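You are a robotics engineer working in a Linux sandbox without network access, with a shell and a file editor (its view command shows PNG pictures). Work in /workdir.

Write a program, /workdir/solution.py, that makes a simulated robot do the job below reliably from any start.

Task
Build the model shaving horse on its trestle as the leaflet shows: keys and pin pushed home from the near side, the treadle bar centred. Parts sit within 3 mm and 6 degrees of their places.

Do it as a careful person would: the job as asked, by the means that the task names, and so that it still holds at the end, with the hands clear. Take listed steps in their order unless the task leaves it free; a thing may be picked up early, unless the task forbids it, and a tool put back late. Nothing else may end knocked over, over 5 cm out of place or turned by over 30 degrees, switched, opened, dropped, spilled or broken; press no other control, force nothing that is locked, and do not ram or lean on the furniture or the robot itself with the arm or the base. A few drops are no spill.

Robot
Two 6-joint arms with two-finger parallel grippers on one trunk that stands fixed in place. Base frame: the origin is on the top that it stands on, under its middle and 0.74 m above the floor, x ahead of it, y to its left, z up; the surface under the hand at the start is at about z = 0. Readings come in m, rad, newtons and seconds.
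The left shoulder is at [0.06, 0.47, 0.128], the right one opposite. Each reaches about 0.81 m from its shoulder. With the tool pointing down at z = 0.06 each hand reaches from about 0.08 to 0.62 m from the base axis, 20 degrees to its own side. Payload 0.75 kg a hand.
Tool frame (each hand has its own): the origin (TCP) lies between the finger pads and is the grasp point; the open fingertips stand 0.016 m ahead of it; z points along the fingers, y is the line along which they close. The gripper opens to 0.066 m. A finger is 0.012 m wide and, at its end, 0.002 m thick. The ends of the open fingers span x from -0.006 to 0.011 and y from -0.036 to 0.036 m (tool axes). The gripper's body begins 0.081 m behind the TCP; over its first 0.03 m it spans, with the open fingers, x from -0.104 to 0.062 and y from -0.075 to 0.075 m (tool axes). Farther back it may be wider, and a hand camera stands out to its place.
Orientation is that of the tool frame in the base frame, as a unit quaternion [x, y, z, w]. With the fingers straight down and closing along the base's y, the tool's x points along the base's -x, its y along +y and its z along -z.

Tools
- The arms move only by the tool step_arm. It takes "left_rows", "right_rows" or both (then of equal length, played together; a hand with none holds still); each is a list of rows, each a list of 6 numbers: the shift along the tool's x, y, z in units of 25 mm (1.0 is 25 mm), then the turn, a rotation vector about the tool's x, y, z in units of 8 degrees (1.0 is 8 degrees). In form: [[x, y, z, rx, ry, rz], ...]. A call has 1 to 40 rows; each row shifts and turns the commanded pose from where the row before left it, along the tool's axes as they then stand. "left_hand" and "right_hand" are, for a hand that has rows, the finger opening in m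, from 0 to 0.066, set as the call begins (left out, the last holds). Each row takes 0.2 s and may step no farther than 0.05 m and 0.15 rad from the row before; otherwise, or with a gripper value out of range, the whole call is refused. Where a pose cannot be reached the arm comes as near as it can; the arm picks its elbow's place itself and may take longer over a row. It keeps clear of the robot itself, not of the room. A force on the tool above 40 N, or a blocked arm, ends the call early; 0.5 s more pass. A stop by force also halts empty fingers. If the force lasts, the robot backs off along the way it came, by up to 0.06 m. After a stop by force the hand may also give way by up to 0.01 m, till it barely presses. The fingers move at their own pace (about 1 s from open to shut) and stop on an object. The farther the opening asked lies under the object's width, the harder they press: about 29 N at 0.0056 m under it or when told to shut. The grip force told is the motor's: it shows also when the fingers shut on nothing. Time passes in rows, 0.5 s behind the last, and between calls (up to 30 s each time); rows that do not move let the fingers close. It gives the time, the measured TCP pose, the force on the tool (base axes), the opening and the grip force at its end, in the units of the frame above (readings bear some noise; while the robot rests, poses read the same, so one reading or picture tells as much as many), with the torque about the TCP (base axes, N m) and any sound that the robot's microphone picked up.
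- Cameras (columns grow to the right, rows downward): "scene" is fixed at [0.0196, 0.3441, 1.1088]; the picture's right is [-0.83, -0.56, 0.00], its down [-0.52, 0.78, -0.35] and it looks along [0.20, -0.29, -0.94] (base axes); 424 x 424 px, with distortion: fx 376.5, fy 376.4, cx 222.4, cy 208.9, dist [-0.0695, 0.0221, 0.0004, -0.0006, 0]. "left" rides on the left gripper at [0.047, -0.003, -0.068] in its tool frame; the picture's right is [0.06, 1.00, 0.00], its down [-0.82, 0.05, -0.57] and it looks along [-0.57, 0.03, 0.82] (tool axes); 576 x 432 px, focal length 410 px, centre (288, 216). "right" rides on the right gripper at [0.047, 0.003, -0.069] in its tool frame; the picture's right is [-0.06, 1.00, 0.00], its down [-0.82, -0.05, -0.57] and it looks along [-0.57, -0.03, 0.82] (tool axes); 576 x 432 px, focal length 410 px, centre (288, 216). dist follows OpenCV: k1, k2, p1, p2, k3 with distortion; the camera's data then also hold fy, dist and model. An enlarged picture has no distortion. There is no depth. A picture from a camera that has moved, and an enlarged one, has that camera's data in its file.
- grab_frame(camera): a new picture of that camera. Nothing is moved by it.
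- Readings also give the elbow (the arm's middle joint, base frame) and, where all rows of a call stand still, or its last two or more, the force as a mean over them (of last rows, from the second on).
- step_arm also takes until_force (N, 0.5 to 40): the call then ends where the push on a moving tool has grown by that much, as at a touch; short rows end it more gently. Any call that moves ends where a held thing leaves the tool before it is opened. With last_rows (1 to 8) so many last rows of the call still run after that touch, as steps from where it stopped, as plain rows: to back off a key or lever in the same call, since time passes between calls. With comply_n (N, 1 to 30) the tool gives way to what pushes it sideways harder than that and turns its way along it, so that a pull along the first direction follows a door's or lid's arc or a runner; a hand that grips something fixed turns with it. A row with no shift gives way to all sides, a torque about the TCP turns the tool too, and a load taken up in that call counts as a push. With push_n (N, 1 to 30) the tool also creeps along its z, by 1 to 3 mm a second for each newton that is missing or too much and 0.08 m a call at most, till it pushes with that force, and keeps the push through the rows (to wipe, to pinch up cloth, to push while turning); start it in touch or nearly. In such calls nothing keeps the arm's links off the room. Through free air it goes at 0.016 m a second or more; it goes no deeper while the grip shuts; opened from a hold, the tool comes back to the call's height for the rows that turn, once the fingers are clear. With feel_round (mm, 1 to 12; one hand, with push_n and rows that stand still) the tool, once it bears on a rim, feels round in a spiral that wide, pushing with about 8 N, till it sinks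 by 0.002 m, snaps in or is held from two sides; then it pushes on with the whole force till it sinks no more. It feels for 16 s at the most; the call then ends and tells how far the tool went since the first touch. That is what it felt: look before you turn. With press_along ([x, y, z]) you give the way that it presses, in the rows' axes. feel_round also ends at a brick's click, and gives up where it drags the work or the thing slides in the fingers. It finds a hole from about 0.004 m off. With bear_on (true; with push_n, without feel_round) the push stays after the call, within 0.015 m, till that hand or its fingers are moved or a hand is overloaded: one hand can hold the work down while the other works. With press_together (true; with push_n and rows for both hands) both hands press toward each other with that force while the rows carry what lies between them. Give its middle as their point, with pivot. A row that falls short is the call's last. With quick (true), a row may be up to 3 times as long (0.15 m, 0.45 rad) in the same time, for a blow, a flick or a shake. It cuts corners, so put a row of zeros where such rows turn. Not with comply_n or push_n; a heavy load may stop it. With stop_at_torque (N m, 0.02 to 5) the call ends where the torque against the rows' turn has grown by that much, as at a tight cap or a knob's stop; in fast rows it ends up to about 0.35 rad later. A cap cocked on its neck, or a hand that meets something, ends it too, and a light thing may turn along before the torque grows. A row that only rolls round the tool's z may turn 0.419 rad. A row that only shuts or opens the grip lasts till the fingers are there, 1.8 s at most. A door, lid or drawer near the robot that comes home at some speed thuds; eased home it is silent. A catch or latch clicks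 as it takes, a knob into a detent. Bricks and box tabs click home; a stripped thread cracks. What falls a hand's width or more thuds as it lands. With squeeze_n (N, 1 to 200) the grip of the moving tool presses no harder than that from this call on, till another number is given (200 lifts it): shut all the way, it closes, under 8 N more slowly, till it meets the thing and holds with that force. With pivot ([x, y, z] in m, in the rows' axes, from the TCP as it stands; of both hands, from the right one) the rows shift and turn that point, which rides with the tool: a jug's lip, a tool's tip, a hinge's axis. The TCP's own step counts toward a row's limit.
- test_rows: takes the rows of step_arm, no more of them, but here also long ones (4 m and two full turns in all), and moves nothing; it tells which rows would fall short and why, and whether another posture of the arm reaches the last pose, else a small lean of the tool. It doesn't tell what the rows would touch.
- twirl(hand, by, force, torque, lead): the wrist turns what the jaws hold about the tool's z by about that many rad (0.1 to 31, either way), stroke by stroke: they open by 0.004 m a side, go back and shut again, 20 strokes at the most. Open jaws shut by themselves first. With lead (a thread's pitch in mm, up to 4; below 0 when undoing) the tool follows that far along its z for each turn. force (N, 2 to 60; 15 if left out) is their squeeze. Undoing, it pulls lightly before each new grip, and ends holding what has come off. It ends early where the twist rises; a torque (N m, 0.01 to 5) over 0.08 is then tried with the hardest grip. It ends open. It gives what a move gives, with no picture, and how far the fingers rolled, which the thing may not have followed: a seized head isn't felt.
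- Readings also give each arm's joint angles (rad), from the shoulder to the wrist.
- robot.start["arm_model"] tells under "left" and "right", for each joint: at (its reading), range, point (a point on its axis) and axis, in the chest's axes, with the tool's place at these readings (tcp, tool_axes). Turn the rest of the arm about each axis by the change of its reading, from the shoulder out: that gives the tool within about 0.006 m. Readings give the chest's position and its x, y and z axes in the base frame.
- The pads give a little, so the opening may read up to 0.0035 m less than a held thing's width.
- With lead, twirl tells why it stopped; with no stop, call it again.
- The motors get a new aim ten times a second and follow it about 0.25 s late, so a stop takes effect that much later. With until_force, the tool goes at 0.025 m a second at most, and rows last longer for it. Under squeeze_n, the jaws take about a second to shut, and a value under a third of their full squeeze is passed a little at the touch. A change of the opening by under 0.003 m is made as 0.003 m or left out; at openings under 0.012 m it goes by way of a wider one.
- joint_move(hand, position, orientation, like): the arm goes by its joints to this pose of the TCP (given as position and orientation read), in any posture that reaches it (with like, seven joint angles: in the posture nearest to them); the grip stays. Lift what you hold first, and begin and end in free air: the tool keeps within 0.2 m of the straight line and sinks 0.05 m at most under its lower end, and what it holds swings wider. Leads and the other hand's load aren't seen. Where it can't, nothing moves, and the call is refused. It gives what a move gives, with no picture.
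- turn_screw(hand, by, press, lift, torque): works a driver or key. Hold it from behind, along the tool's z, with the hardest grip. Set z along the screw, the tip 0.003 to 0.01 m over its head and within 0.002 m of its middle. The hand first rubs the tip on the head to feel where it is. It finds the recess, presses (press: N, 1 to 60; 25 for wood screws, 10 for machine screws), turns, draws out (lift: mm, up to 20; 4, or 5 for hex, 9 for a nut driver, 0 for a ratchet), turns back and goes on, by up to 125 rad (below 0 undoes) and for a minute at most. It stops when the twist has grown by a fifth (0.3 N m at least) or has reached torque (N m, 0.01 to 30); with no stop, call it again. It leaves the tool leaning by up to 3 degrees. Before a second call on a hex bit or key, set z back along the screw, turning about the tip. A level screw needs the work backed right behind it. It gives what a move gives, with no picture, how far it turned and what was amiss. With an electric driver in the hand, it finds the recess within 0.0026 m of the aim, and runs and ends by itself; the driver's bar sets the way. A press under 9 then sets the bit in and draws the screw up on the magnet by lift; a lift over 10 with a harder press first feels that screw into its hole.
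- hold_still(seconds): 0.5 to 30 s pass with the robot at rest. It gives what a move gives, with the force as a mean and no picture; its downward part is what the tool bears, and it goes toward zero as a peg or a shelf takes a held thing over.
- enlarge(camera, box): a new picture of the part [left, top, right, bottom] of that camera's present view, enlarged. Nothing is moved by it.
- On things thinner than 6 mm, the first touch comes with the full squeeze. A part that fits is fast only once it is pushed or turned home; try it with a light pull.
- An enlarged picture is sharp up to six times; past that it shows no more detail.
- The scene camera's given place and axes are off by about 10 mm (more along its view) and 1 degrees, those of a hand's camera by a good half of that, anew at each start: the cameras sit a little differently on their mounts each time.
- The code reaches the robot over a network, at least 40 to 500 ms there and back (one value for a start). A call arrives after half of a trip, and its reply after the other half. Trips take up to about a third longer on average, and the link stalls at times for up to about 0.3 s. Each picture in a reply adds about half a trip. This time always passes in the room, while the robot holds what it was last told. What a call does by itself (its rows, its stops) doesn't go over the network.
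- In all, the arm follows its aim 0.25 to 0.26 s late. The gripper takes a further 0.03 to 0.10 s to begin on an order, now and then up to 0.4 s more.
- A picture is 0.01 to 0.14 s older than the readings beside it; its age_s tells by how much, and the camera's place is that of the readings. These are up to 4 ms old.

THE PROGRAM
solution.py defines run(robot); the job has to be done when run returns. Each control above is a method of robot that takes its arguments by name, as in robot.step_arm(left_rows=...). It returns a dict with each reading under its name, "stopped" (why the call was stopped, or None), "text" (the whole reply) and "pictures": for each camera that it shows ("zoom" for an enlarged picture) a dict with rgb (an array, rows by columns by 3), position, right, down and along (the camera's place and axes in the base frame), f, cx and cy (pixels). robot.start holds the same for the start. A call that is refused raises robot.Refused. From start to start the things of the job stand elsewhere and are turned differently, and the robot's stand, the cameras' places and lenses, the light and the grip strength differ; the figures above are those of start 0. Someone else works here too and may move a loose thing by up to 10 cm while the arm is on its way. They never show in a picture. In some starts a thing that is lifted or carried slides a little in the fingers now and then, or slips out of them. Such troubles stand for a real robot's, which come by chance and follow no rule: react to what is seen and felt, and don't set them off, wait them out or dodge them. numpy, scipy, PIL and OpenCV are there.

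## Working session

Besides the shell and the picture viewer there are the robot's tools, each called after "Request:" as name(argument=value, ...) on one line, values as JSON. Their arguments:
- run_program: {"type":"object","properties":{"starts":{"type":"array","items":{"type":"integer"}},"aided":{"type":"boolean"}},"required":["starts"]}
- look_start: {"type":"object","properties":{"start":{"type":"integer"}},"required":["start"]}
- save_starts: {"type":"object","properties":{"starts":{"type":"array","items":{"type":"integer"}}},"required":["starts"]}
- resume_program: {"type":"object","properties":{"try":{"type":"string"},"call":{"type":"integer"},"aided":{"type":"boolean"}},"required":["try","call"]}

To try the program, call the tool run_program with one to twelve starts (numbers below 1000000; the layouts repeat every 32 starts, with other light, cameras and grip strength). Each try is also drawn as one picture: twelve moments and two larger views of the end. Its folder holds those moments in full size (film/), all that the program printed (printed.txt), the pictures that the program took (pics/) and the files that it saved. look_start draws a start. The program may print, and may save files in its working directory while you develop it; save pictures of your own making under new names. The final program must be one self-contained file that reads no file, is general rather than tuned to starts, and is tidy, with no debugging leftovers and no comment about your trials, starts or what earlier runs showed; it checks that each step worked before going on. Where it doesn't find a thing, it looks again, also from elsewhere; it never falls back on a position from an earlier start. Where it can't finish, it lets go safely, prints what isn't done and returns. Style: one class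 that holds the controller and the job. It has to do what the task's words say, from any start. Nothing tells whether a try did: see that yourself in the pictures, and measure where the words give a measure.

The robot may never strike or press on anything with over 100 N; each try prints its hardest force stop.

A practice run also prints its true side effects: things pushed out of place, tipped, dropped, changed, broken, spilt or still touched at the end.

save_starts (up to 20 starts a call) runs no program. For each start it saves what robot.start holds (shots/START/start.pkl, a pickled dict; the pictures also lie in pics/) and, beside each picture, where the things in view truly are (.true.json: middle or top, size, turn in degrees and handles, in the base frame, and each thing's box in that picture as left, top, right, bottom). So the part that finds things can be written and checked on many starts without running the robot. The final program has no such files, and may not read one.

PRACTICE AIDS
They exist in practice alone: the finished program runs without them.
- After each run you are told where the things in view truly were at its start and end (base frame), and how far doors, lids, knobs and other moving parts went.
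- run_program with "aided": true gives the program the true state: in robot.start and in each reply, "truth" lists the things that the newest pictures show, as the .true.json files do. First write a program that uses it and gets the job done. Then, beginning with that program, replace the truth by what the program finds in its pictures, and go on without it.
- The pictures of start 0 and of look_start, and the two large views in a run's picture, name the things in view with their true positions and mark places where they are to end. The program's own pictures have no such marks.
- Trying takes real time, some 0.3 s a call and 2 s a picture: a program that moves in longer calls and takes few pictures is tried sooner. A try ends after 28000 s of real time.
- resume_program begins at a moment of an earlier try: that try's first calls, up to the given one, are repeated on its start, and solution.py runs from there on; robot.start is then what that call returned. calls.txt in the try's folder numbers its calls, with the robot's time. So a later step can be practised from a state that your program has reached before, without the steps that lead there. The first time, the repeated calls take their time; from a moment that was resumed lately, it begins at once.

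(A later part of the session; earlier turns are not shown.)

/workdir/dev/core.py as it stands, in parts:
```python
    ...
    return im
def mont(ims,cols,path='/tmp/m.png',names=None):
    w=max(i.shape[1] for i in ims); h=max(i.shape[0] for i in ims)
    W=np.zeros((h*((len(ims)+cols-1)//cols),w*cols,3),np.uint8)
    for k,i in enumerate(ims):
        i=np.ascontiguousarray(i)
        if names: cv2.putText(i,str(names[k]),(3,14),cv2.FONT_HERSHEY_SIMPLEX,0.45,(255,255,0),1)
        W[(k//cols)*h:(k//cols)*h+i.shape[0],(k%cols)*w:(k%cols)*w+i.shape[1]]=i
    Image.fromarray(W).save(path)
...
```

Request:
resume_program(try="022_start3", call=174, aided=true)

```text
start 3: the program ran to its end; ended at 3136 s after 1220 calls; force stops 1, the hardest at 41 N; side effects: none; picture: runs/024_start3/film.png
truly, at the start (base frame, m): model trestle middle [0.342, 0.025, 0.064], turned -84.0 degrees; cherry riser middle [0.474, 0.131, 0.045], turned 76.0 degrees; cherry riser middle [0.615, 0.489, 0.045], turned -120.0 degrees; slotted bridge middle [0.362, 0.381, 0.01], turned -96.0 degrees; walnut horse head middle [0.466, -0.236, 0.011], turned 19.0 degrees; brass pivot pin middle [0.346, -0.236, 0.016], turned -91.0 degrees; walnut treadle bar middle [0.348, -0.278, 0.016], turned -91.0 degrees; tapered walnut key middle [0.347, -0.32, 0.017], turned -91.0 degrees; tapered walnut key middle [0.187, -0.346, 0.005], turned 54.0 degrees; tapered walnut key middle [0.455, -0.497, 0.005], turned 89.0 degrees; cherry seat board middle [0.454, -0.371, 0.007], turned -137.0 degrees; green leather seat pad middle [0.232, 0.323, 0.008], turned -16.0 degrees; pin rest middle [0.347, -0.32, 0.007], turned -91.0 degrees; leaflet middle [0.637, -0.144,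 0.133], turned -91.0 degrees; slotted block middle [0.447, 0.37, 0.012], turned -90.0 degrees
truly, at the end (base frame, m): model trestle middle [0.346, 0.027, 0.064], turned -85.0 degrees; cherry riser middle [0.331, 0.182, 0.136], turned -84.0 degrees; cherry riser middle [0.337, 0.122, 0.136], turned -84.0 degrees; slotted bridge middle [0.34, 0.097, 0.147], turned -84.0 degrees; maple lever middle [0.343, 0.062, 0.116], turned 95.0 degrees; walnut horse head middle [0.466, -0.236, 0.011], turned 19.0 degrees; brass pivot pin middle [0.339, 0.062, 0.146], turned -84.0 degrees; walnut treadle bar middle [0.348, -0.278, 0.016], turned -91.0 degrees; tapered walnut key middle [0.322, 0.181, 0.164], turned -84.0 degrees; tapered walnut key middle [0.334, 0.122, 0.162], turned -84.0 degrees; tapered walnut key middle [0.521, 0.486, 0.005], turned 157.0 degrees; cherry seat board middle [0.456, -0.433, 0.007], turned -127.0 degrees; green leather seat pad middle [0.232, 0.323, 0.008], turned -16.0 degrees; pin rest middle [0.347, -0.32, 0.007], turned -91.0 degrees; slotted block middle [0.447, 0.37, 0.012], turned -90.0 degrees; paint carton middle [0.319, -0.655, 0.01], turned -86.0 degrees
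truly, parts that move: tan card box inner wall turns from 90 (shut) to 0 (open) degrees: -0 at the start, -0 to -0 on the way, -0 at the end; tan card box wall top turns from 90 (shut) to 0 (open) degrees: -0 at the start, -0 to -0 on the way, -0 at the end; tan card box front wall turns from 90 (shut) to 0 (open) degrees: -0 at the start, -0 to -0 on the way, -0 at the end; tan card box right front ear turns from 90 (shut) to 0 (open) degrees: -0 at the start, -0 to -0 on the way, -0 at the end; tan card box left front ear turns from 90 (shut) to 0 (open) degrees: -0 at the start, -0 to -0 on the way, -0 at the end
Not in place: pin, treadle bar, head, key, seat, pad.
```

```bash
cd /workdir && grep -E "> build|< build|checkpoint|plan|check |STOP|TEXT|< insert|< pick|search|put_down|look_on" runs/024_start3/log.txt | cut -c1-150 | head -150
```

```text
[174 0s] > build 2
[175 0s]  === checkpoint 175 bridge
[178 4s]  - plan  bridge:loose@[35.7 38.4  0.2] L cost 0.8 at [-45.   0.  17.] z [ 0.  0. -1.] w 44 side 1 end 0 
[188 11s]  < pick True  (7s)
[190 21s]  - look_on True eye [-11.2 -19.5   4.6] (7s)
[215 41s]  < insert True  (18s)
[221 45s]  - check  bridge:built@[33.3  9.5 13.6] prog [1.7 0.6 2. ] 
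[221 45s] < build True  (45s)
[221 45s] > build 3
[222 46s]  === checkpoint 222 key
[222 47s]  - plan  key:loose@[ 18.7 -34.6   0.5] R cost 5.9 at [  0.  -23.4  10.4] z [-0.  0. -1.] w 8 relay 
[222 48s]  - plan  key:loose@[ 45.8 -49.9   0.4] R cost 5.9 at [  0. -22.  13.] z [ 0.1 -0.  -1. ] w 8 relay 
[222 49s]  - plan  key:loose@[ 34.8 -32.    1.6] R cost 5.9 at [  0.  -23.7  12.9] z [ 0. -0. -1.] w 8 relay 
[227 58s]  - plan  key:loose@[ 18.7 -34.7   0.5] R cost 5.9 at [  0.  -23.4  10.4] z [-0.  0. -1.] w 8 relay 
[236 65s]   STOP stopped in row 1 (right hand): the force on the tool passed its limit at 41 N (the readings are from after the stop); the commanded p
[238 67s]  < pick True  (8s)
[238 67s]  > put_down R
[247 73s]  < put_down   (7s)
[248 74s]  === checkpoint 248 key
[248 74s]  - plan  key:loose@[18.6  5.1  0.5] L cost 2.1 at [  0.  -23.7  12.9] z [-0.  0. -1.] w 8 side 1 end 0 
[248 75s]  - plan  key:loose@[ 45.8 -49.9   0.4] R cost 5.9 at [  0. -22.  13.] z [ 0.1 -0.  -1. ] w 8 relay 
[248 76s]  - plan  key:loose@[ 34.8 -32.    1.6] R cost 5.8 at [  0.  -23.7  12.9] z [ 0. -0. -1.] w 8 relay 
[252 81s]  === checkpoint 252 key
[252 81s]  > search key:lost@[18.6  5.1  0.5]
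[257 84s]  < search True  
[257 86s]  - plan  key:loose@[ 17.  -36.2   0.5] R cost 5.9 at [  0.  -23.4  10.4] z [ 0. -0. -1.] w 8 relay 
[257 86s]  - plan  key:loose@[ 45.8 -49.9   0.4] R cost 5.9 at [  0. -22.  13.] z [ 0.1 -0.  -1. ] w 8 relay 
[257 88s]  - plan  key:loose@[ 34.8 -32.    1.6] R cost 5.8 at [  0.  -23.7  12.9] z [ 0. -0. -1.] w 8 relay 
[262 96s]  - plan  key:loose@[ 34.7 -32.    1.6] R cost 5.8 at [  0.  -23.7  12.9] z [ 0. -0. -1.] w 8 relay 
[272 104s]  < pick True  (7s)
[272 104s]  > put_down R
[283 114s]  < put_down   (11s)
[284 115s]  === checkpoint 284 key
[284 117s]  - plan  key:loose@[ 17.  -36.2   0.5] R cost 5.9 at [  0.  -25.4  12.6] z [ 0.  -0.2 -1. ] w 8 relay 
[284 118s]  - plan  key:loose@[ 45.8 -49.9   0.4] R cost 5.9 at [  0. -22.  13.] z [ 0.1 -0.  -1. ] w 8 relay 
[284 118s]  - plan  key:loose@[21.6 -3.1  0.5] L cost 2.1 at [  0.  -23.7  12.9] z [-0.  0. -1.] w 8 side 1 end 0 
[289 123s]  - plan  key:loose@[21.5 -3.2  0.5] L cost 2.1 at [  0.  -23.7  12.9] z [-0.  0. -1.] w 8 side 1 end 0 
[302 133s]  < pick True  (10s)
[305 144s]  - look_on True eye [-11.1 -19.5   4.8] 
[333 168s]  < insert True  (21s)
[339 173s]  - check  key:built@[33.  18.1 16.2] prog [-2.5  0.2  2.3] 
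[339 173s] < build True  (127s)
[339 173s] > build 4
[340 173s]  === checkpoint 340 key
[340 175s]  - plan  key:loose@[ 17.  -36.2   0.5] R cost 5.7 at [  0.  -23.4  10.4] z [ 0. -0. -1.] w 8 relay 
[340 176s]  - plan  key:loose@[ 45.8 -49.9   0.4] R cost 5.6 at [  0. -22.  13.] z [ 0.1 -0.  -1. ] w 8 relay 
[345 185s]  - plan  key:loose@[ 45.8 -49.9   0.4] R cost 5.6 at [  0.  -23.4  10.4] z [ 0. -0. -1.] w 8 relay 
[359 194s]  < pick True  (9s)
[359 194s]  > put_down R
[369 204s]  < put_down   (10s)
[370 205s]  === checkpoint 370 key
[370 207s]  - plan  key:loose@[ 17.  -36.2   0.5] R cost 5.7 at [  0.  -23.4  10.4] z [ 0. -0. -1.] w 8 relay 
[370 207s]  - plan  key:loose@[23.6  0.7  0.5] L cost 1.9 at [  0. -22.  13.] z [-0.1 -0.1 -1. ] w 8 side 1 end 0 
[375 214s]  - plan  key:loose@[23.5  0.6  0.5] L cost 1.9 at [  0. -22.  13.] z [-0.1 -0.1 -1. ] w 8 side 1 end 0 
[388 222s]  < pick True  (7s)
[390 232s]  - look_on True eye [-16.  -15.9   4.7] (8s)
[430 274s]  < insert False  (38s)
[433 284s]  - look_on True eye [-11.2 -19.5   5.1] 
[507 344s]  < insert False  (56s)
[508 344s]  > put_down L
[520 360s]  < put_down   (16s)
[521 361s]  === checkpoint 521 key
[521 362s]  - plan  key:loose@[ 17.  -36.2   0.5] R cost 5.7 at [  0.  -23.4  10.4] z [ 0. -0. -1.] w 8 relay 
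[521 362s]  - plan  key:loose@[51.6 49.   0.5] L cost 1.7 at [  0.  -25.4  12.6] z [-0.1 -0.2 -1. ] w 8 side 1 end 0 
[525 366s]  === checkpoint 525 key
[525 366s]  > search key:lost@[ 17.  -36.2   0.5]
[530 373s]  < search True  (7s)
[530 375s]  - plan  key:loose@[ 18.9 -34.6   0.5] R cost 5.7 at [  0.  -23.4  10.4] z [-0.  0. -1.] w 8 relay 
[530 375s]  - plan  key:loose@[51.6 49.   0.5] L cost 1.8 at [  0.  -20.6  10.4] z [ 0.1  0.2 -1. ] w 8 side 1 end 0 
[535 382s]  - plan  key:loose@[ 18.9 -34.7   0.5] R cost 5.7 at [  0.  -23.4  10.4] z [-0.  0. -1.] w 8 relay 
[549 392s]  < pick True  (10s)
[549 392s]  > put_down R
[558 401s]  < put_down   (9s)
[559 401s]  === checkpoint 559 key
[559 401s]  - plan  key:loose@[21.6 -4.2  0.5] L cost 2.0 at [  0.  -23.7  12.9] z [-0.  0. -1.] w 8 side 1 end 0 
[559 401s]  - plan  key:loose@[51.6 49.   0.5] L cost 1.6 at [  0.  -22.   10.5] z [ 0.   0.1 -1. ] w 8 side 1 end 0 
[564 406s]  - plan  key:loose@[21.5 -4.3  0.5] L cost 2.0 at [  0.  -23.7  12.9] z [-0.  0. -1.] w 8 side 1 end 0 
[575 416s]  < pick True  (9s)
[578 427s]  - look_on True eye [-15.9 -16.    4.9] (7s)
[618 468s]  < insert True  (36s)
[624 472s]  - check  key:built@[33.  11.9 16.2] prog [2.7 1.2 1.3] 
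[624 472s] < build True  (299s)
[624 472s] > build 5
[625 472s]  === checkpoint 625 lever
[630 478s]  - plan  lever:loose@[44.5 31.3  0.6] L cost 0.7 at [  0.   0. 172.] z [-0.   0.4 -0.9] w 14 side 1 end 0 
[633 481s]  < pick False  
[634 481s]  === checkpoint 634 lever
[634 481s]  > search lever:lost@[44.5 31.3  0.6]
[639 486s]  < search True  
[644 491s]  - plan  lever:loose@[44.4 31.3  0.7] L cost 0.6 at [  0.   0. 172.] z [ 0.  -0.4 -0.9] w 14 side 1 end 0 
[654 496s]  < pick False  
[655 496s]  === checkpoint 655 lever
[655 496s]  > search lever:lost@[44.4 31.3  0.7]
[660 503s]  < search True  (6s)
[665 507s]  - plan  lever:loose@[44.5 31.3  0.7] L cost 0.7 at [  0.   0. 172.] z [ 0.  -0.5 -0.9] w 14 side 1 end 0 
[668 510s]  < pick False  
[669 510s]  === checkpoint 669 lever
[669 510s]  > search lever:lost@[44.5 31.3  0.7]
[674 516s]  < search True  
[679 520s]  - plan  lever:loose@[44.3 31.3  0.7] L cost 0.9 at [ -3.5   0.  178.1] z [-0.   0.5 -0.9] w 14 side 1 end 0 
[691 528s]  < pick True  (8s)
[693 539s]  - look_on True eye [-11.6  -6.9  10.6] (8s)
[758 596s]  < insert True  (54s)
[764 600s]  - check  lever:built@[33.7  5.9  1.7] prog [0.  0.6 0.2] 
[764 600s] < build True  (128s)
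[764 600s] > build 6
[765 600s]  === checkpoint 765 pin
[768 606s]  - plan  pin:loose@[ 34.6 -23.6   1.7] R cost 2.1 at [  0.  -33.4  12.6] z [ 0.2 -0.  -1. ] w 14 side 1 end 0 
[778 611s]  < pick True  
[780 620s]  - look_on True eye [-9.6 16.  14.7] (7s)
[814 653s]  < insert False  (31s)
[820 662s]  - check  pin:lost@[33.7  6.3 15. ] prog [-2.1  5.4  4.2] 
[821 663s]  === checkpoint 821 pin
[821 663s]  > search pin:lost@[33.7  6.3 15. ]
[873 710s]  < search False  (47s)
[873 710s]  > search pin:loose
[919 748s]  < search False  (38s)
[920 749s]  === checkpoint 920 pin
[920 749s]  > search pin:loose
[966 786s]  < search False  (38s)
[967 787s]  === checkpoint 967 pin
[967 787s]  > search pin:loose
[1011 826s]  < search False  (39s)
[1012 826s]  === checkpoint 1012 pin
[1012 826s]  > search pin:loose
[1059 868s]  < search False  (41s)
[1060 868s]  === checkpoint 1060 pin
[1060 868s]  > search pin:loose
[1107 910s]  < search False  (43s)
[1108 911s]  === checkpoint 1108 pin
[1108 911s]  > search pin:loose
[1154 948s]  < search False  (37s)
[1155 949s]  === checkpoint 1155 pin
[1155 949s]  > search pin:loose
[1200 987s]  < search False  (39s)
[1201 988s]  === checkpoint 1201 pin
[1201 988s]  > search pin:loose
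[1247 1027s]  < search False  (39s)
[1248 1027s]  === checkpoint 1248 pin
[1248 1027s]  > search pin:loose
[1296 1068s]  < search False  (41s)
[1297 1069s]  === checkpoint 1297 pin
[1297 1069s]  > search pin:loose
[1343 1112s]  < search False  (43s)
[1344 1112s]  === checkpoint 1344 pin
[1344 1112s]  > search pin:loose
[1392 1157s]  < search False  (45s)
[1392 1157s] < build False  (557s)
```

View /workdir/runs/024_start3/film.png

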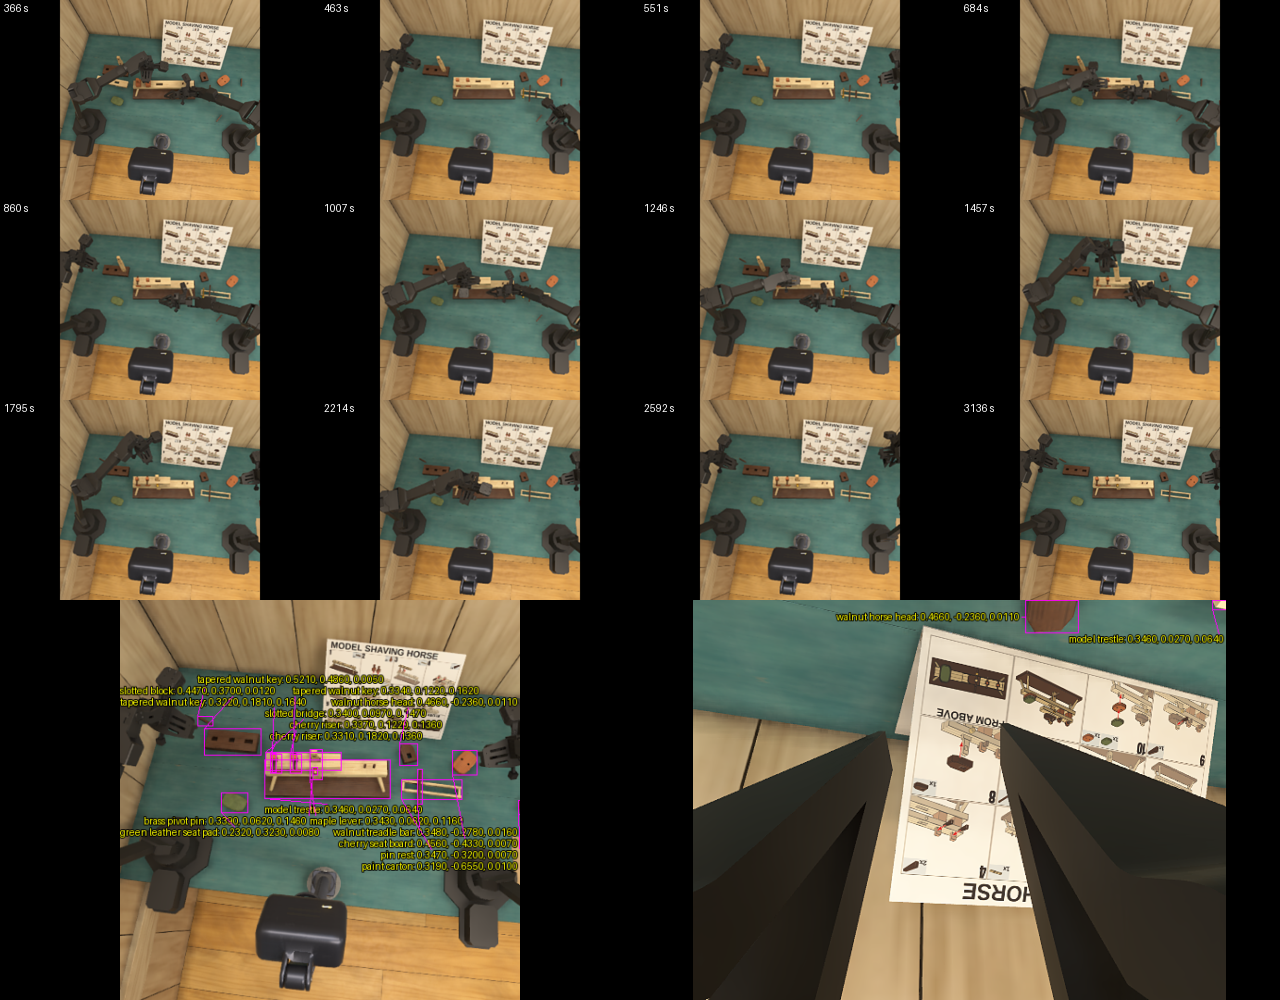

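```bash
cd /workdir && cat > lg <<'E'
#!/bin/bash
# lg run from to [pattern]
awk -v a=$2 -v b=$3 '{n=substr($1,2)+0; if(n>=a&&n<=b)print}' /workdir/runs/$1*/log.txt | grep -E "${4:-.}" | sed -E 's/^\[([0-9]+) [0-9]+s\] */\1 /; s/ True//; s/ +/ /g; s/\[ /[/g; s/ \]/]/g; s/- //; s/progress //; s/fit_all/A/; s/hits //' | cut -c1-${W:-130}
E
chmod +x lg; ./lg 024 178 252
```

```text
178 locate #1 sh 0.93 col 0.54 m 154 d [-0.5 0.1 -0.][-0. -0.2 0.1] arm [0.6 -0.1 0.3][-0.1 0.4 -0.] 
178 locate #2 sh 0.83 col 0.54 m 115 d [-0.4 0.5 -0.][-0.1 -0.2 -0.1] arm [0.5 -0.5 0.5][0.1 0.3 -0.1] 
178 < inspect 
178 plan bridge:loose@[35.7 38.4 0.2] L cost 0.8 at [-45. 0. 17.] z [0. 0. -1.] w 44 side 1 end 0 
178 > pick L bridge:loose@[35.7 38.4 0.2]
181 locate #3 sh 0.90 col 0.93 m 276 d [0.8 0.5 -0.][-0. 0.1 -0.1] arm [-0.8 -0.5 0.1][0. -0.3 -0.1] 
182 glide L by [2.3 1.4 -16.8] left [0.3 -0.4 0.5][-0. -0.3 -0.1] 
183 glide L by [0.4 -0.3 -20.5] left [0.4 -1.1 -0.8][-0. -0.2 -0.3] 
184 locate #4 sh 0.83 col 0.93 m 240 d [-0.1 -0.3 -0.1][-0.2 -0. -0.1] arm [0.1 0.3 1.9][0.6 0.2 0.] 
185 glide L by [0.3 -1.6 -7.] left [0.9 -0.7 -0.6][0. -0.1 0.4] 
187 glide L by [0. 0. 40.] left [-2.4 -0.3 -0.1][0. 0.1 0.3] 
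188 fit_grip sh 0.79 gap 43.6 [-0.5 0.8 0.1][-0. -0. -0.8]#5 
188 < pick (7s)
190 look_on eye [-11.2 -19.5 4.6] (7s)
191 fit_camera R sh 0.69 [-0.3 -1.7 0.7][0.1 0.3 0.3] 
192 > insert L
194 fit_camera L sh 0.95 [-0. -0.1 0.1][-0. 0. 0.] 
194 A #6 sh 0.73/0.79 [252. 156.][3. 567.] arm [-0.1 -1.3 -0.3][-0.4 -0.2 0.1] 
194 depth 68.4 off [0.5 -0.7 0.] ang [0.2 0.9 0.] 
195 approach L left [-0.5 -0.9 1.8][-0.7 -0. -0.] 
197 A #7 sh 0.72/0.78 [251. 223.][5. 510.] arm [-0. 0.4 0.4][0. -0.4 0.] 
197 depth 45.3 off [-1.5 0.8 0.] ang [0.5 0.6 0.] 
198 approach L left [0.3 -0.6 2.4][-0.3 0. 0.4] 
200 A #8 sh 0.73/0.80 [248. 230.][9. 498.] arm [-0.1 -0. -0.1][-0.2 -0.3 -0.1] 
200 depth 44.2 off [-0.8 -0.2 0.] ang [0. 0.2 -0.5] 
201 approach L left [-0.3 0.4 1.1][-0.1 -0. -0.2] 
203 A #9 sh 0.71/0.74 [258. 188.][16. 506.] arm [-0.1 -0.3 0.][0.2 0.3 -0.] 
203 depth 45.7 off [0.7 -0.1 0.] ang [-0.1 0.3 0.2] 
204 glide L by [0. 0. -8.5] left [0.2 0.6 -0.5][0.1 0.1 0.1] 
206 A #10 sh 0.72/0.78 [246. 211.][20. 483.] arm [0.2 -0.2 -0.][-0. -0.3 0.1] 
206 depth 37.6 off [1. -0. 0.] ang [0.1 0.1 0.2] 
207 glide L by [-0.1 1.1 -14.] left [-0.2 -0.6 -0.4][0.1 -0.2 -0.2] 
209 A #11 sh 0.75/0.81 [219. 203.][79. 399.] arm [0.4 0.3 -0.7][0.5 -0. 0.3] 
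209 depth 23.5 off [-0.9 0.6 0.] ang [-0.2 0.3 0.6] 
210 glide L by [-0.7 -0.9 -13.9] left [0.1 0.5 -0.6][-0.1 0. -0.] 
212 A #12 sh 0.76/0.83 [212. 189.][95. 347.] arm [0.2 0.5 -0.][0.6 -0.1 0.1] 
212 depth 9.7 off [-0.1 0. 0.] ang [-0.1 0.2 0.3] 
213 glide L by [-0.1 -0. -14.] left [-0.8 0.4 -4.4][0.3 0.3 0.] 
215 A #13 sh 0.79/0.84 [198. 179.][184. 325.] arm [-0.3 0.5 0.5][0. 0.4 -0.1] 
215 depth 0.7 off [-0.2 0.5 0.] ang [0.4 0.4 -0.1] 
215 < insert (18s)
215 depth 0.7 off [-0.2 0.5 0.] ang [0.4 0.4 -0.1] 
215 > release L started
219 glide L by [-0.1 0.5 40.] left [-0.7 0.5 -3.][0.1 0.1 0.2] 
219 < release 
221 A #14 sh 0.68/0.62 [224. 122.][271. 479.] arm [0.1 -0.1 -1.7][-1.1 0.6 -0.4] 
221 depth 1.7 off [-0.1 0.6 0.] ang [1.2 1.5 -0.7] 
221 depth 1.7 off [-0.1 0.6 0.] ang [1.2 1.5 -0.7] 
221 check bridge:built@[33.3 9.5 13.6] prog [1.7 0.6 2.] 
221 < build (45s)
221 > build 3
222 === checkpoint 222 key
222 plan key:loose@[18.7 -34.6 0.5] R cost 5.9 at [0. -23.4 10.4] z [-0. 0. -1.] w 8 relay 
222 plan key:loose@[45.8 -49.9 0.4] R cost 5.9 at [0. -22. 13.] z [0.1 -0. -1.] w 8 relay 
222 plan key:loose@[34.8 -32. 1.6] R cost 5.9 at [0. -23.7 12.9] z [0. -0. -1.] w 8 relay 
222 > inspect key:loose@[18.7 -34.6 0.5]
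225 locate #15 sh 0.94 col 0.90 m 135 d [0.2 -0.8 0.1][0.1 0. 0.4] arm [-0.2 0.7 -3.3][-0.4 0.1 0.] 
225 locate #16 sh 0.66 col 0.74 m 65 d [0.3 -0.8 0.1][1.2 -0. 0.6] arm [-0.3 0.7 -3.4][-0.2 0.4 0.] 
227 < inspect (8s)
227 plan key:loose@[18.7 -34.7 0.5] R cost 5.9 at [0. -23.4 10.4] z [-0. 0. -1.] w 8 relay 
227 > pick R key:loose@[18.7 -34.7 0.5]
231 locate #17 sh 0.90 col 0.82 m 95 d [0.9 -0. 0.][0.2 0. 0.] arm [-0.9 0. -1.7][-0.9 -0. 0.] 
232 glide R by [-0.2 0.6 -14.5] left [-0.8 0.5 -0.3][-0.3 0. -0.1] 
233 glide R by [-1.5 1.2 -21.2] left [0.4 -0.5 0.6][0.1 0.2 -0.2] 
234 locate #18 sh 0.78 col 0.80 m 86 d [0.2 0.1 0.][-0. -0. 0.] arm [-0.2 -0.1 -0.6][0.1 0.1 0.] 
235 glide R by [0.6 -0.3 -2.7] left [0.2 0.1 -0.1][-0.1 -0.1 0.3] 
236 STOP stopped in row 1 (right hand): the force on the tool passed its limit at 41 N (the readings are from after the stop); the
237 glide R by [0. 0. 40.] left [-3.5 -0.5 -3.][-0.5 1.1 0.2] 
238 fit_grip sh 0.45 gap 8.4 [5.6 1.5 12.8][0.2 10.9 -2.7]#19 
238 < pick (8s)
238 > put_down R
241 fit_grip sh 0.34 gap 8.4 [-2.9 -1.1 -0.8][1.7 -7. 0.7]#20 
242 glide R by [-2.6 0.8 -27.7] left [-0.9 -1.6 -0.5][-0. 0.3 -0.2] 
243 glide R by [-0.9 -1.6 -15.5] left [0.1 -0.8 0.2][0.2 0.2 -0.2] 
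243 > release R loose
247 glide R by [4.5 1.1 39.7] left [-1.8 -0.7 -0.4][0.2 0.3 0.3] 
247 < release 
247 < put_down (7s)
248 === checkpoint 248 key
248 plan key:loose@[18.6 5.1 0.5] L cost 2.1 at [0. -23.7 12.9] z [-0. 0. -1.] w 8 side 1 end 0 
248 plan key:loose@[45.8 -49.9 0.4] R cost 5.9 at [0. -22. 13.] z [0.1 -0. -1.] w 8 relay 
248 plan key:loose@[34.8 -32. 1.6] R cost 5.8 at [0. -23.7 12.9] z [0. -0. -1.] w 8 relay 
248 > inspect key:loose@[18.6 5.1 0.5]
251 locate #21 sh 0.00 col -0.99 m 0 d [0. 0. -0.][0. 0. 0.] arm [0. 0. 0.][0. 0. 0.] 
251 locate #22 sh 0.00 col -0.99 m 0 d [0. 0. -0.][0. 0. 0.] arm [0. 0. 0.][0. 0. 0.] 
251 < inspect False 
252 === checkpoint 252 key
252 > search key:lost@[18.6 5.1 0.5]
```

```bash
cd /workdir && cat > ov <<'E'
#!/bin/bash
# ov run cols n1 n2 ... -> /tmp/m.png
cd /workdir; python3 - "$@" <<'P'
import sys,glob,cv2,numpy as np
run,cols=sys.argv[1],int(sys.argv[2]); ims=[]
for n in sys.argv[3:]:
    side=n[-1] if n[-1] in 'ab' else ''; n=n.rstrip('ab')
    i=cv2.imread(glob.glob(f'runs/{run}*/ov/{int(n):03d}_*')[0])
    if side: i=i[:,:576] if side=='a' else i[:,576:]
    i=np.ascontiguousarray(i); cv2.putText(i,n,(3,16),0,0.55,(0,255,255),2); ims.append(i)
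w=max(i.shape[1] for i in ims); h=max(i.shape[0] for i in ims)
W=np.zeros((h*((len(ims)+cols-1)//cols),w*cols,3),np.uint8)
for k,i in enumerate(ims): W[k//cols*h:k//cols*h+i.shape[0],k%cols*w:k%cols*w+i.shape[1]]=i
cv2.imwrite('/tmp/m.png',W)
P
E
chmod +x ov; ./ov 024 2 17 18 19 20; ./lg 024 252 340 | grep -v "plan key"; grep -n "^23[4-7] " runs/024_start3/calls.txt; ls runs/024_start3 | head -20
```

```text
252 === checkpoint 252 key
252 > search key:lost@[18.6 5.1 0.5]
257 find key:loose@[17. -36.2 0.5] 
257 < search 
257 > inspect key:loose@[34.8 -32. 1.6]
260 locate #23 sh 0.84 col 0.64 m 101 d [-0.4 0.1 0.][-0.1 -0.1 -0.3] arm [0.4 -0.1 -1.6][0.5 0.5 -0.] 
260 locate #24 sh 0.66 col 0.59 m 57 d [-0.4 -0.3 0.][0.1 -0.8 -0.3] arm [0.4 0.3 -1.6][-0. 0.1 0.] 
262 < inspect (7s)
262 > pick R key:loose@[34.7 -32. 1.6]
265 locate #25 sh 0.83 col 0.58 m 79 d [0.3 -0.5 0.][-0. -0.1 0.] arm [-0.3 0.5 -1.4][0.2 0.4 0.] 
266 glide R by [-1.4 -2.9 -18.] left [0.5 0. -0.7][-0.2 0.1 0.2] 
267 glide R by [1.5 -0.2 -21.7] left [-1.2 0.1 -2.5][-0.2 0.1 0.4] 
268 locate #26 sh 0.86 col 0.84 m 90 d [0.1 0. 0.][0.1 0. -0.1] arm [-0.1 -0. -0.6][-0.4 -0.1 0.] 
269 glide R by [-0.9 0.2 -5.9] left [-0.6 0.1 -1.1][-0. 0.1 -0.4] 
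271 glide R by [0. 0. 40.] left [-0.8 -0.7 -1.9][-0.1 0.5 0.1] 
272 fit_grip sh 0.91 gap 7.0 [-0.4 -0.1 0.3][0.4 -0.2 -0.1]#27 
272 < pick (7s)
272 > put_down R
276 fit_grip sh 0.87 gap 7.0 [0.4 0.2 -1.][-0.2 1.3 -0.4]#28 
277 glide R by [-1.2 -1.4 -33.1] left [-2. 1.2 1.5][0.8 0.2 0.1] 
278 approach R left [-1.1 -0.1 1.2][0.3 0.3 -0.1] 
279 glide R by [-1.1 -0.1 -13.8] left [-1.2 -0.9 -5.5][-0.1 0.4 -0.1] 
279 > release R loose
283 glide R by [1.8 -0.9 39.9] left [-1.2 -1.9 -2.8][0. 0.5 0.] 
283 < release 
283 < put_down (11s)
284 === checkpoint 284 key
284 > inspect key:loose@[21.6 -3.1 0.5]
287 locate #29 sh 0.93 col 0.82 m 98 d [-0.4 -0.9 -0.][0.2 0. 0.3] arm [0.4 0.9 0.1][-0.5 -0.1 -0.] 
287 locate #30 sh 0.64 col 0.74 m 46 d [-0.1 -0.6 0.][1.5 2.4 1.4] arm [0.2 0.6 -1.][-0.1 -0.3 -0.1] 
289 < inspect 
289 > pick L key:loose@[21.5 -3.2 0.5]
292 locate #31 sh 0.92 col 0.78 m 70 d [-0.2 0.2 -0.][0.1 0.1 0.5] arm [0.2 -0.2 1.4][-0.4 -0.2 -0.1] 
293 glide L by [-3.7 2.6 -18.3] left [-2.4 -0.9 -0.9][0.2 0.5 -0.1] 
294 approach L left [-2.3 0.5 0.2][-0.3 0.6 0.2] 
295 glide L by [-3.1 1. -20.7] left [-2.5 0. -2.6][0.3 0.2 -0.2] 
296 locate #32 sh 0.91 col 0.77 m 86 d [-0.3 0.1 -0.][0.1 0.2 -0.2] arm [0.3 -0.1 1.][-0.3 -0.6 0.] 
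297 glide L by [-3.1 0.3 -7.6] left [-0.6 0.7 -1.6][0.2 0.1 0.2] 
298 approach L left [-2.3 -1.2 -0.7][0. 0.1 0.1] 
299 approach L left [-0.2 -0.1 0.7][-0.1 0.3 0.] 
301 glide L by [0. 0. 40.] left [-1.3 0.9 -3.2][0.2 -0.1 -0.] 
302 fit_grip sh 0.91 gap 7.0 [0. 0.2 -0.7][-0.4 0.3 -0.4]#33 
302 < pick (10s)
305 look_on eye [-11.1 -19.5 4.8] 
306 fit_camera R #34 sh 0.52 [0.4 0.7 -0.2][-0.2 -0.1 0.4] 
307 > insert L
309 fit_camera L sh 0.81 [-0.5 0.7 -0.][-0.3 -0.1 -0.2] 
309 A #35 sh 0.68/0.80 [76. 72.][369. 254.] arm [0.1 0.8 -0.4][-0.2 -0.1 -0.] 
309 depth 50.3 off [-1.1 -0.1 8.8] ang [-1.3 -0.4 -0.3] 
310 approach L left [-2. -0.1 -4.4][0.4 0.8 0.2] 
312 A #36 sh 0.70/0.83 [75. 94.][301. 256.] arm [0.1 0.2 -0.][-0.1 -0.1 -0.1] 
312 depth 38.2 off [0.5 -0. 5.4] ang [1. -0.6 -0.5] 
313 approach L left [-1.4 -0.3 -2.1][0.2 0.2 -0.1] 
315 A #37 sh 0.71/0.80 [74. 89.][308. 273.] arm [-0.1 0.2 -0.2][0.1 -0.2 0.] 
315 depth 39.4 off [0. -0. 2.5] ang [0.5 -0.4 0.1] 
316 approach L left [0.5 1. -1.2][-0.1 0. 0.1] 
318 A #38 sh 0.72/0.82 [78. 87.][299. 285.] arm [0.3 0.1 0.2][0. 0.1 0.1] 
318 depth 40.6 off [1.1 -0. 1.2] ang [0. 0.1 0.1] 
319 approach L left [-0.8 -1. 0.1][-0.2 0.2 -0.1] 
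321 A #39 sh 0.71/0.82 [73. 89.][294. 294.] arm [-0. -0.3 0.4][-0. -0.1 -0.] 
321 depth 39.4 off [-0.5 -0. 0.5] ang [0.3 0.1 -0.] 
322 glide L by [8.3 0.9 -0.] left [1.6 0.6 -0.5][0.1 0.1 0.1] 
324 A #40 sh 0.71/0.81 [80. 84.][321. 266.] arm [0. -0.1 -0.6][0.2 0.1 0.1] 
324 depth 32.8 off [-0.2 -0. 0.7] ang [-0.1 0.8 -0.2] 
325 glide L by [13.9 1.5 -1.7] left [0.3 1.4 0.][-0.1 0. 0.] 
327 A #41 sh 0.74/0.80 [69. 68.][352. 283.] arm [-0.1 -0.1 -0.][0. -0.2 -0.1] 
327 depth 21.1 off [0.1 0. -0.1] ang [1.1 -0.5 0.3] 
328 glide L by [14.2 1.9 0.] left [1.1 0.2 -0.4][0.5 -0.1 -0.1] 
330 fit_grip sh 0.61 gap 7.0 [1.6 -0.2 -5.8][0.9 -3.8 0.4]#42 
330 A #43 sh 0.77/0.61 [70. 16.][405. 335.] arm [-0. 0. 0.4][-0. 0.1 0.2] 
330 depth 9.4 off [0.5 0. 7.9] ang [2.8 -0.8 -0.5] 
331 glide L by [14.4 1.7 -6.2] left [4.2 0.7 -7.2][0.5 -0.1 0.1] 
333 fit_grip sh 0.58 gap 7.0 [-0.5 0.1 2.4][0.3 3.4 -0.2]#44 
333 A #45 sh 0.47/0.76 [42. 50.][253. 161.] arm [0.4 -0.3 -1.5][0.1 0. -0.] 
333 depth -1.0 off [0.4 -0. 0.8] ang [-3.6 -0.8 0.7] 
333 < insert (21s)
333 depth -1.0 off [0.4 -0. 0.8] ang [-3.6 -0.8 0.7] 
333 > release L started
337 glide L by [-0.6 0.4 40.] left [0.6 -0.7 -1.2][0.2 0.1 -0.1] 
337 < release 
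339 A #46 sh 0.71/0.57 [45. 36.][403. 287.] arm [0.6 -0.2 0.9][0.1 0.2 0.3] 
339 depth -2.5 off [-0.2 -0. -0.] ang [-2. -0.7 0.8] 
339 depth -2.5 off [-0.2 -0. -0.] ang [-2. -0.7 0.8] 
339 check key:built@[33. 18.1 16.2] prog [-2.5 0.2 2.3] 
339 < build (127s)
339 > build 4
340 === checkpoint 340 key
340 > inspect key:loose@[45.8 -49.9 0.4]
234:234 491.4 s grab_frame
235:235 492.9 s step_arm
236:236 494.0 s step_arm
237:237 496.5 s step_arm
calls.txt
film
film.png
log.txt
ov
pics
printed.txt
solution.py
start.pkl
state1012.pkl
state1060.pkl
state1108.pkl
state1155.pkl
state1201.pkl
state1248.pkl
state1297.pkl
state1344.pkl
state175.pkl
state222.pkl
state248.pkl
```

View /tmp/m.png

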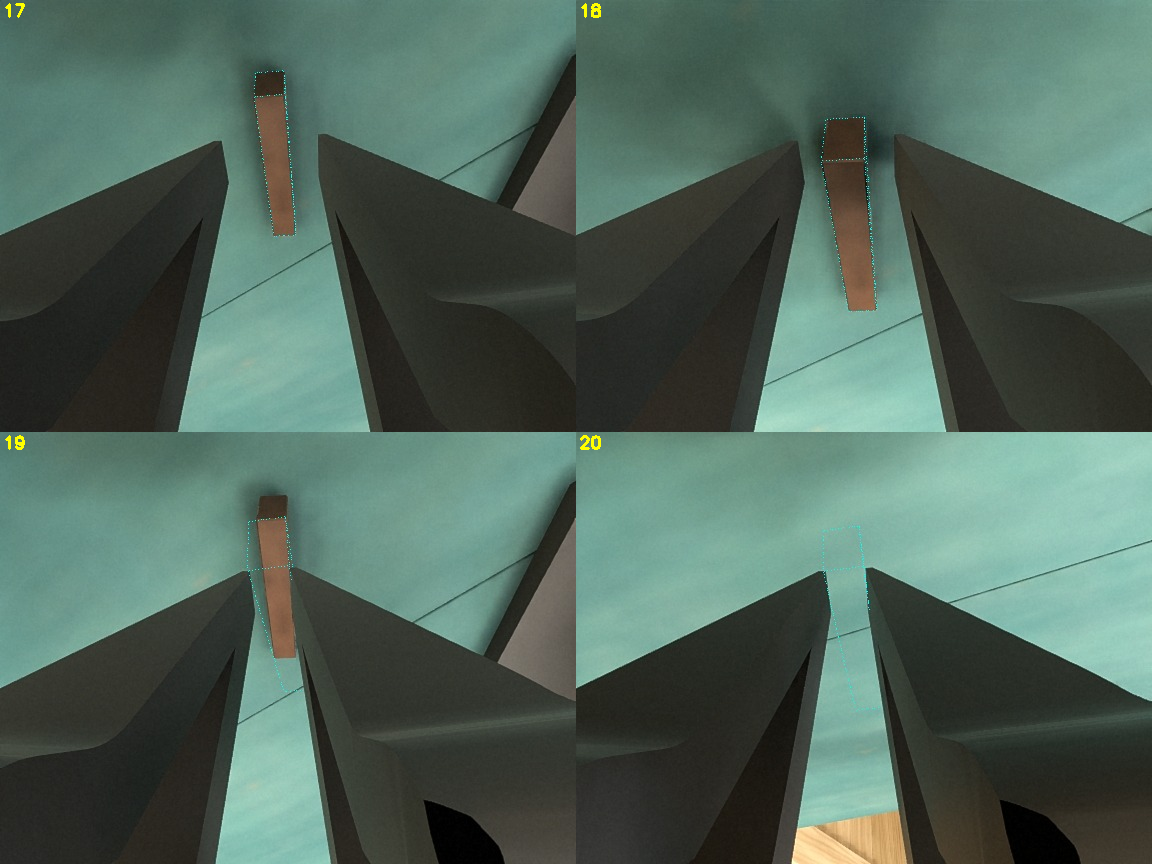

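```bash
cd /workdir && cat > tr <<'E'
#!/usr/bin/env python3
import sys,glob,pickle,numpy as np
np.set_printoptions(precision=1,suppress=True)
fs=sorted(glob.glob(f'/workdir/runs/{sys.argv[1]}*/truth*.pkl'),key=lambda f:int(f.split('truth')[-1][:-4]))
for f in fs:
    n=int(f.split('truth')[-1][:-4])
    if len(sys.argv)>2 and not int(sys.argv[2])<=n<=int(sys.argv[3]): continue
    d=pickle.load(open(f,'rb')); d=d['things'] if isinstance(d,dict) else d
    T=[t for t in d if t['name']=='model trestle']
    if not T: continue
    c=np.array(T[0]['centre']); a=np.radians(T[0]['yaw']); R=np.array([[np.cos(a),np.sin(a),0],[-np.sin(a),np.cos(a),0],[0,0,1]]); c[2]=0
    out=[]
    for t in d:
        p=R@(np.array(t['centre'])-c)*1000
        if t is not T[0] and abs(p[0])<200 and abs(p[1])<70: out.append(f"{t['name'].split()[-1]}{p.round()}{(t['yaw']-T[0]['yaw']+180)%360-180:.0f}/{t['tilt']}".replace('. ',' ').replace('.]',']').replace('  ',' '))
    print(n,c[:2]*1000,T[0]['yaw'],*out)
E
chmod +x tr; ./tr 024 0 900; ./ov 024 1 41 43 45 46
```

```text
175 [342.  25.] -84.0 riser[-155  0 136]1/0 riser[-95 -0 136]0/0
222 [342.  25.] -84.0 riser[-155  0 136]-1/0 riser[-95 -0 136]0/1 bridge[-69 -1 147]-1/2
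248 [342.  25.] -84.0 riser[-155  0 136]-1/0 riser[-95 -0 136]0/1 bridge[-69 -1 147]-1/2
252 [342.  25.] -84.0 riser[-155  0 136]-1/0 riser[-95 -0 136]0/1 bridge[-69 -1 147]-1/2
284 [342.  25.] -84.0 riser[-155  0 136]-1/0 riser[-95 -0 136]0/1 bridge[-69 -1 147]-1/2
340 [342.  25.] -84.0 riser[-155  0 136]0/0 riser[-95 -0 136]0/0 bridge[-69 -1 147]0/0 key[-154  1 162]1/5
370 [342.  25.] -84.0 riser[-155  0 136]0/0 riser[-95 -0 136]0/0 bridge[-69 -1 147]0/0 key[-154  1 162]1/5
521 [343.  25.] -84.0 riser[-155  -1 136]0/0 riser[-95 -1 136]0/0 bridge[-69 -1 147]0/1 key[-154  -5 163]2/5
525 [343.  25.] -84.0 riser[-155  -1 136]0/0 riser[-95 -1 136]0/0 bridge[-69 -1 147]0/1
559 [343.  25.] -84.0 riser[-155  -1 136]0/0 riser[-95 -1 136]0/0 bridge[-69 -1 147]0/1
625 [344.  25.] -84.0 riser[-155  1 136]0/0 riser[-95 -0 136]-1/0 bridge[-69  0 147]0/1 key[-154  -4 163]0/5 key[-94  1 162]0/5
634 [344.  25.] -84.0 riser[-155  1 136]0/0 riser[-95 -0 136]-1/0 bridge[-69  0 147]0/1 key[-154  -4 163]0/5 key[-94  1 162]0/5
655 [344.  25.] -84.0 riser[-155  1 136]0/0 riser[-95 -0 136]-1/0 bridge[-69  0 147]0/1 key[-94  1 162]0/5
669 [344.  25.] -84.0 riser[-155  1 136]0/0 riser[-95 -0 136]-1/0 bridge[-69  0 147]0/1 key[-94  1 162]0/5
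765 [344.  25.] -84.0 riser[-155  1 136]0/0 riser[-95 -0 136]0/0 bridge[-69  0 147]0/1 lever[-35 -0 116]179/0 key[-95 -1 162]0/5
821 [346.  27.] -85.0 riser[-156  -1 136]1/0 riser[-95 -1 136]1/0 bridge[-70  0 147]1/1 lever[-35  0 116]-180/1 pin[-35 -4 146]1/89 key[-156 -10 164]1/5 key[-96 -4 162]1/5
```

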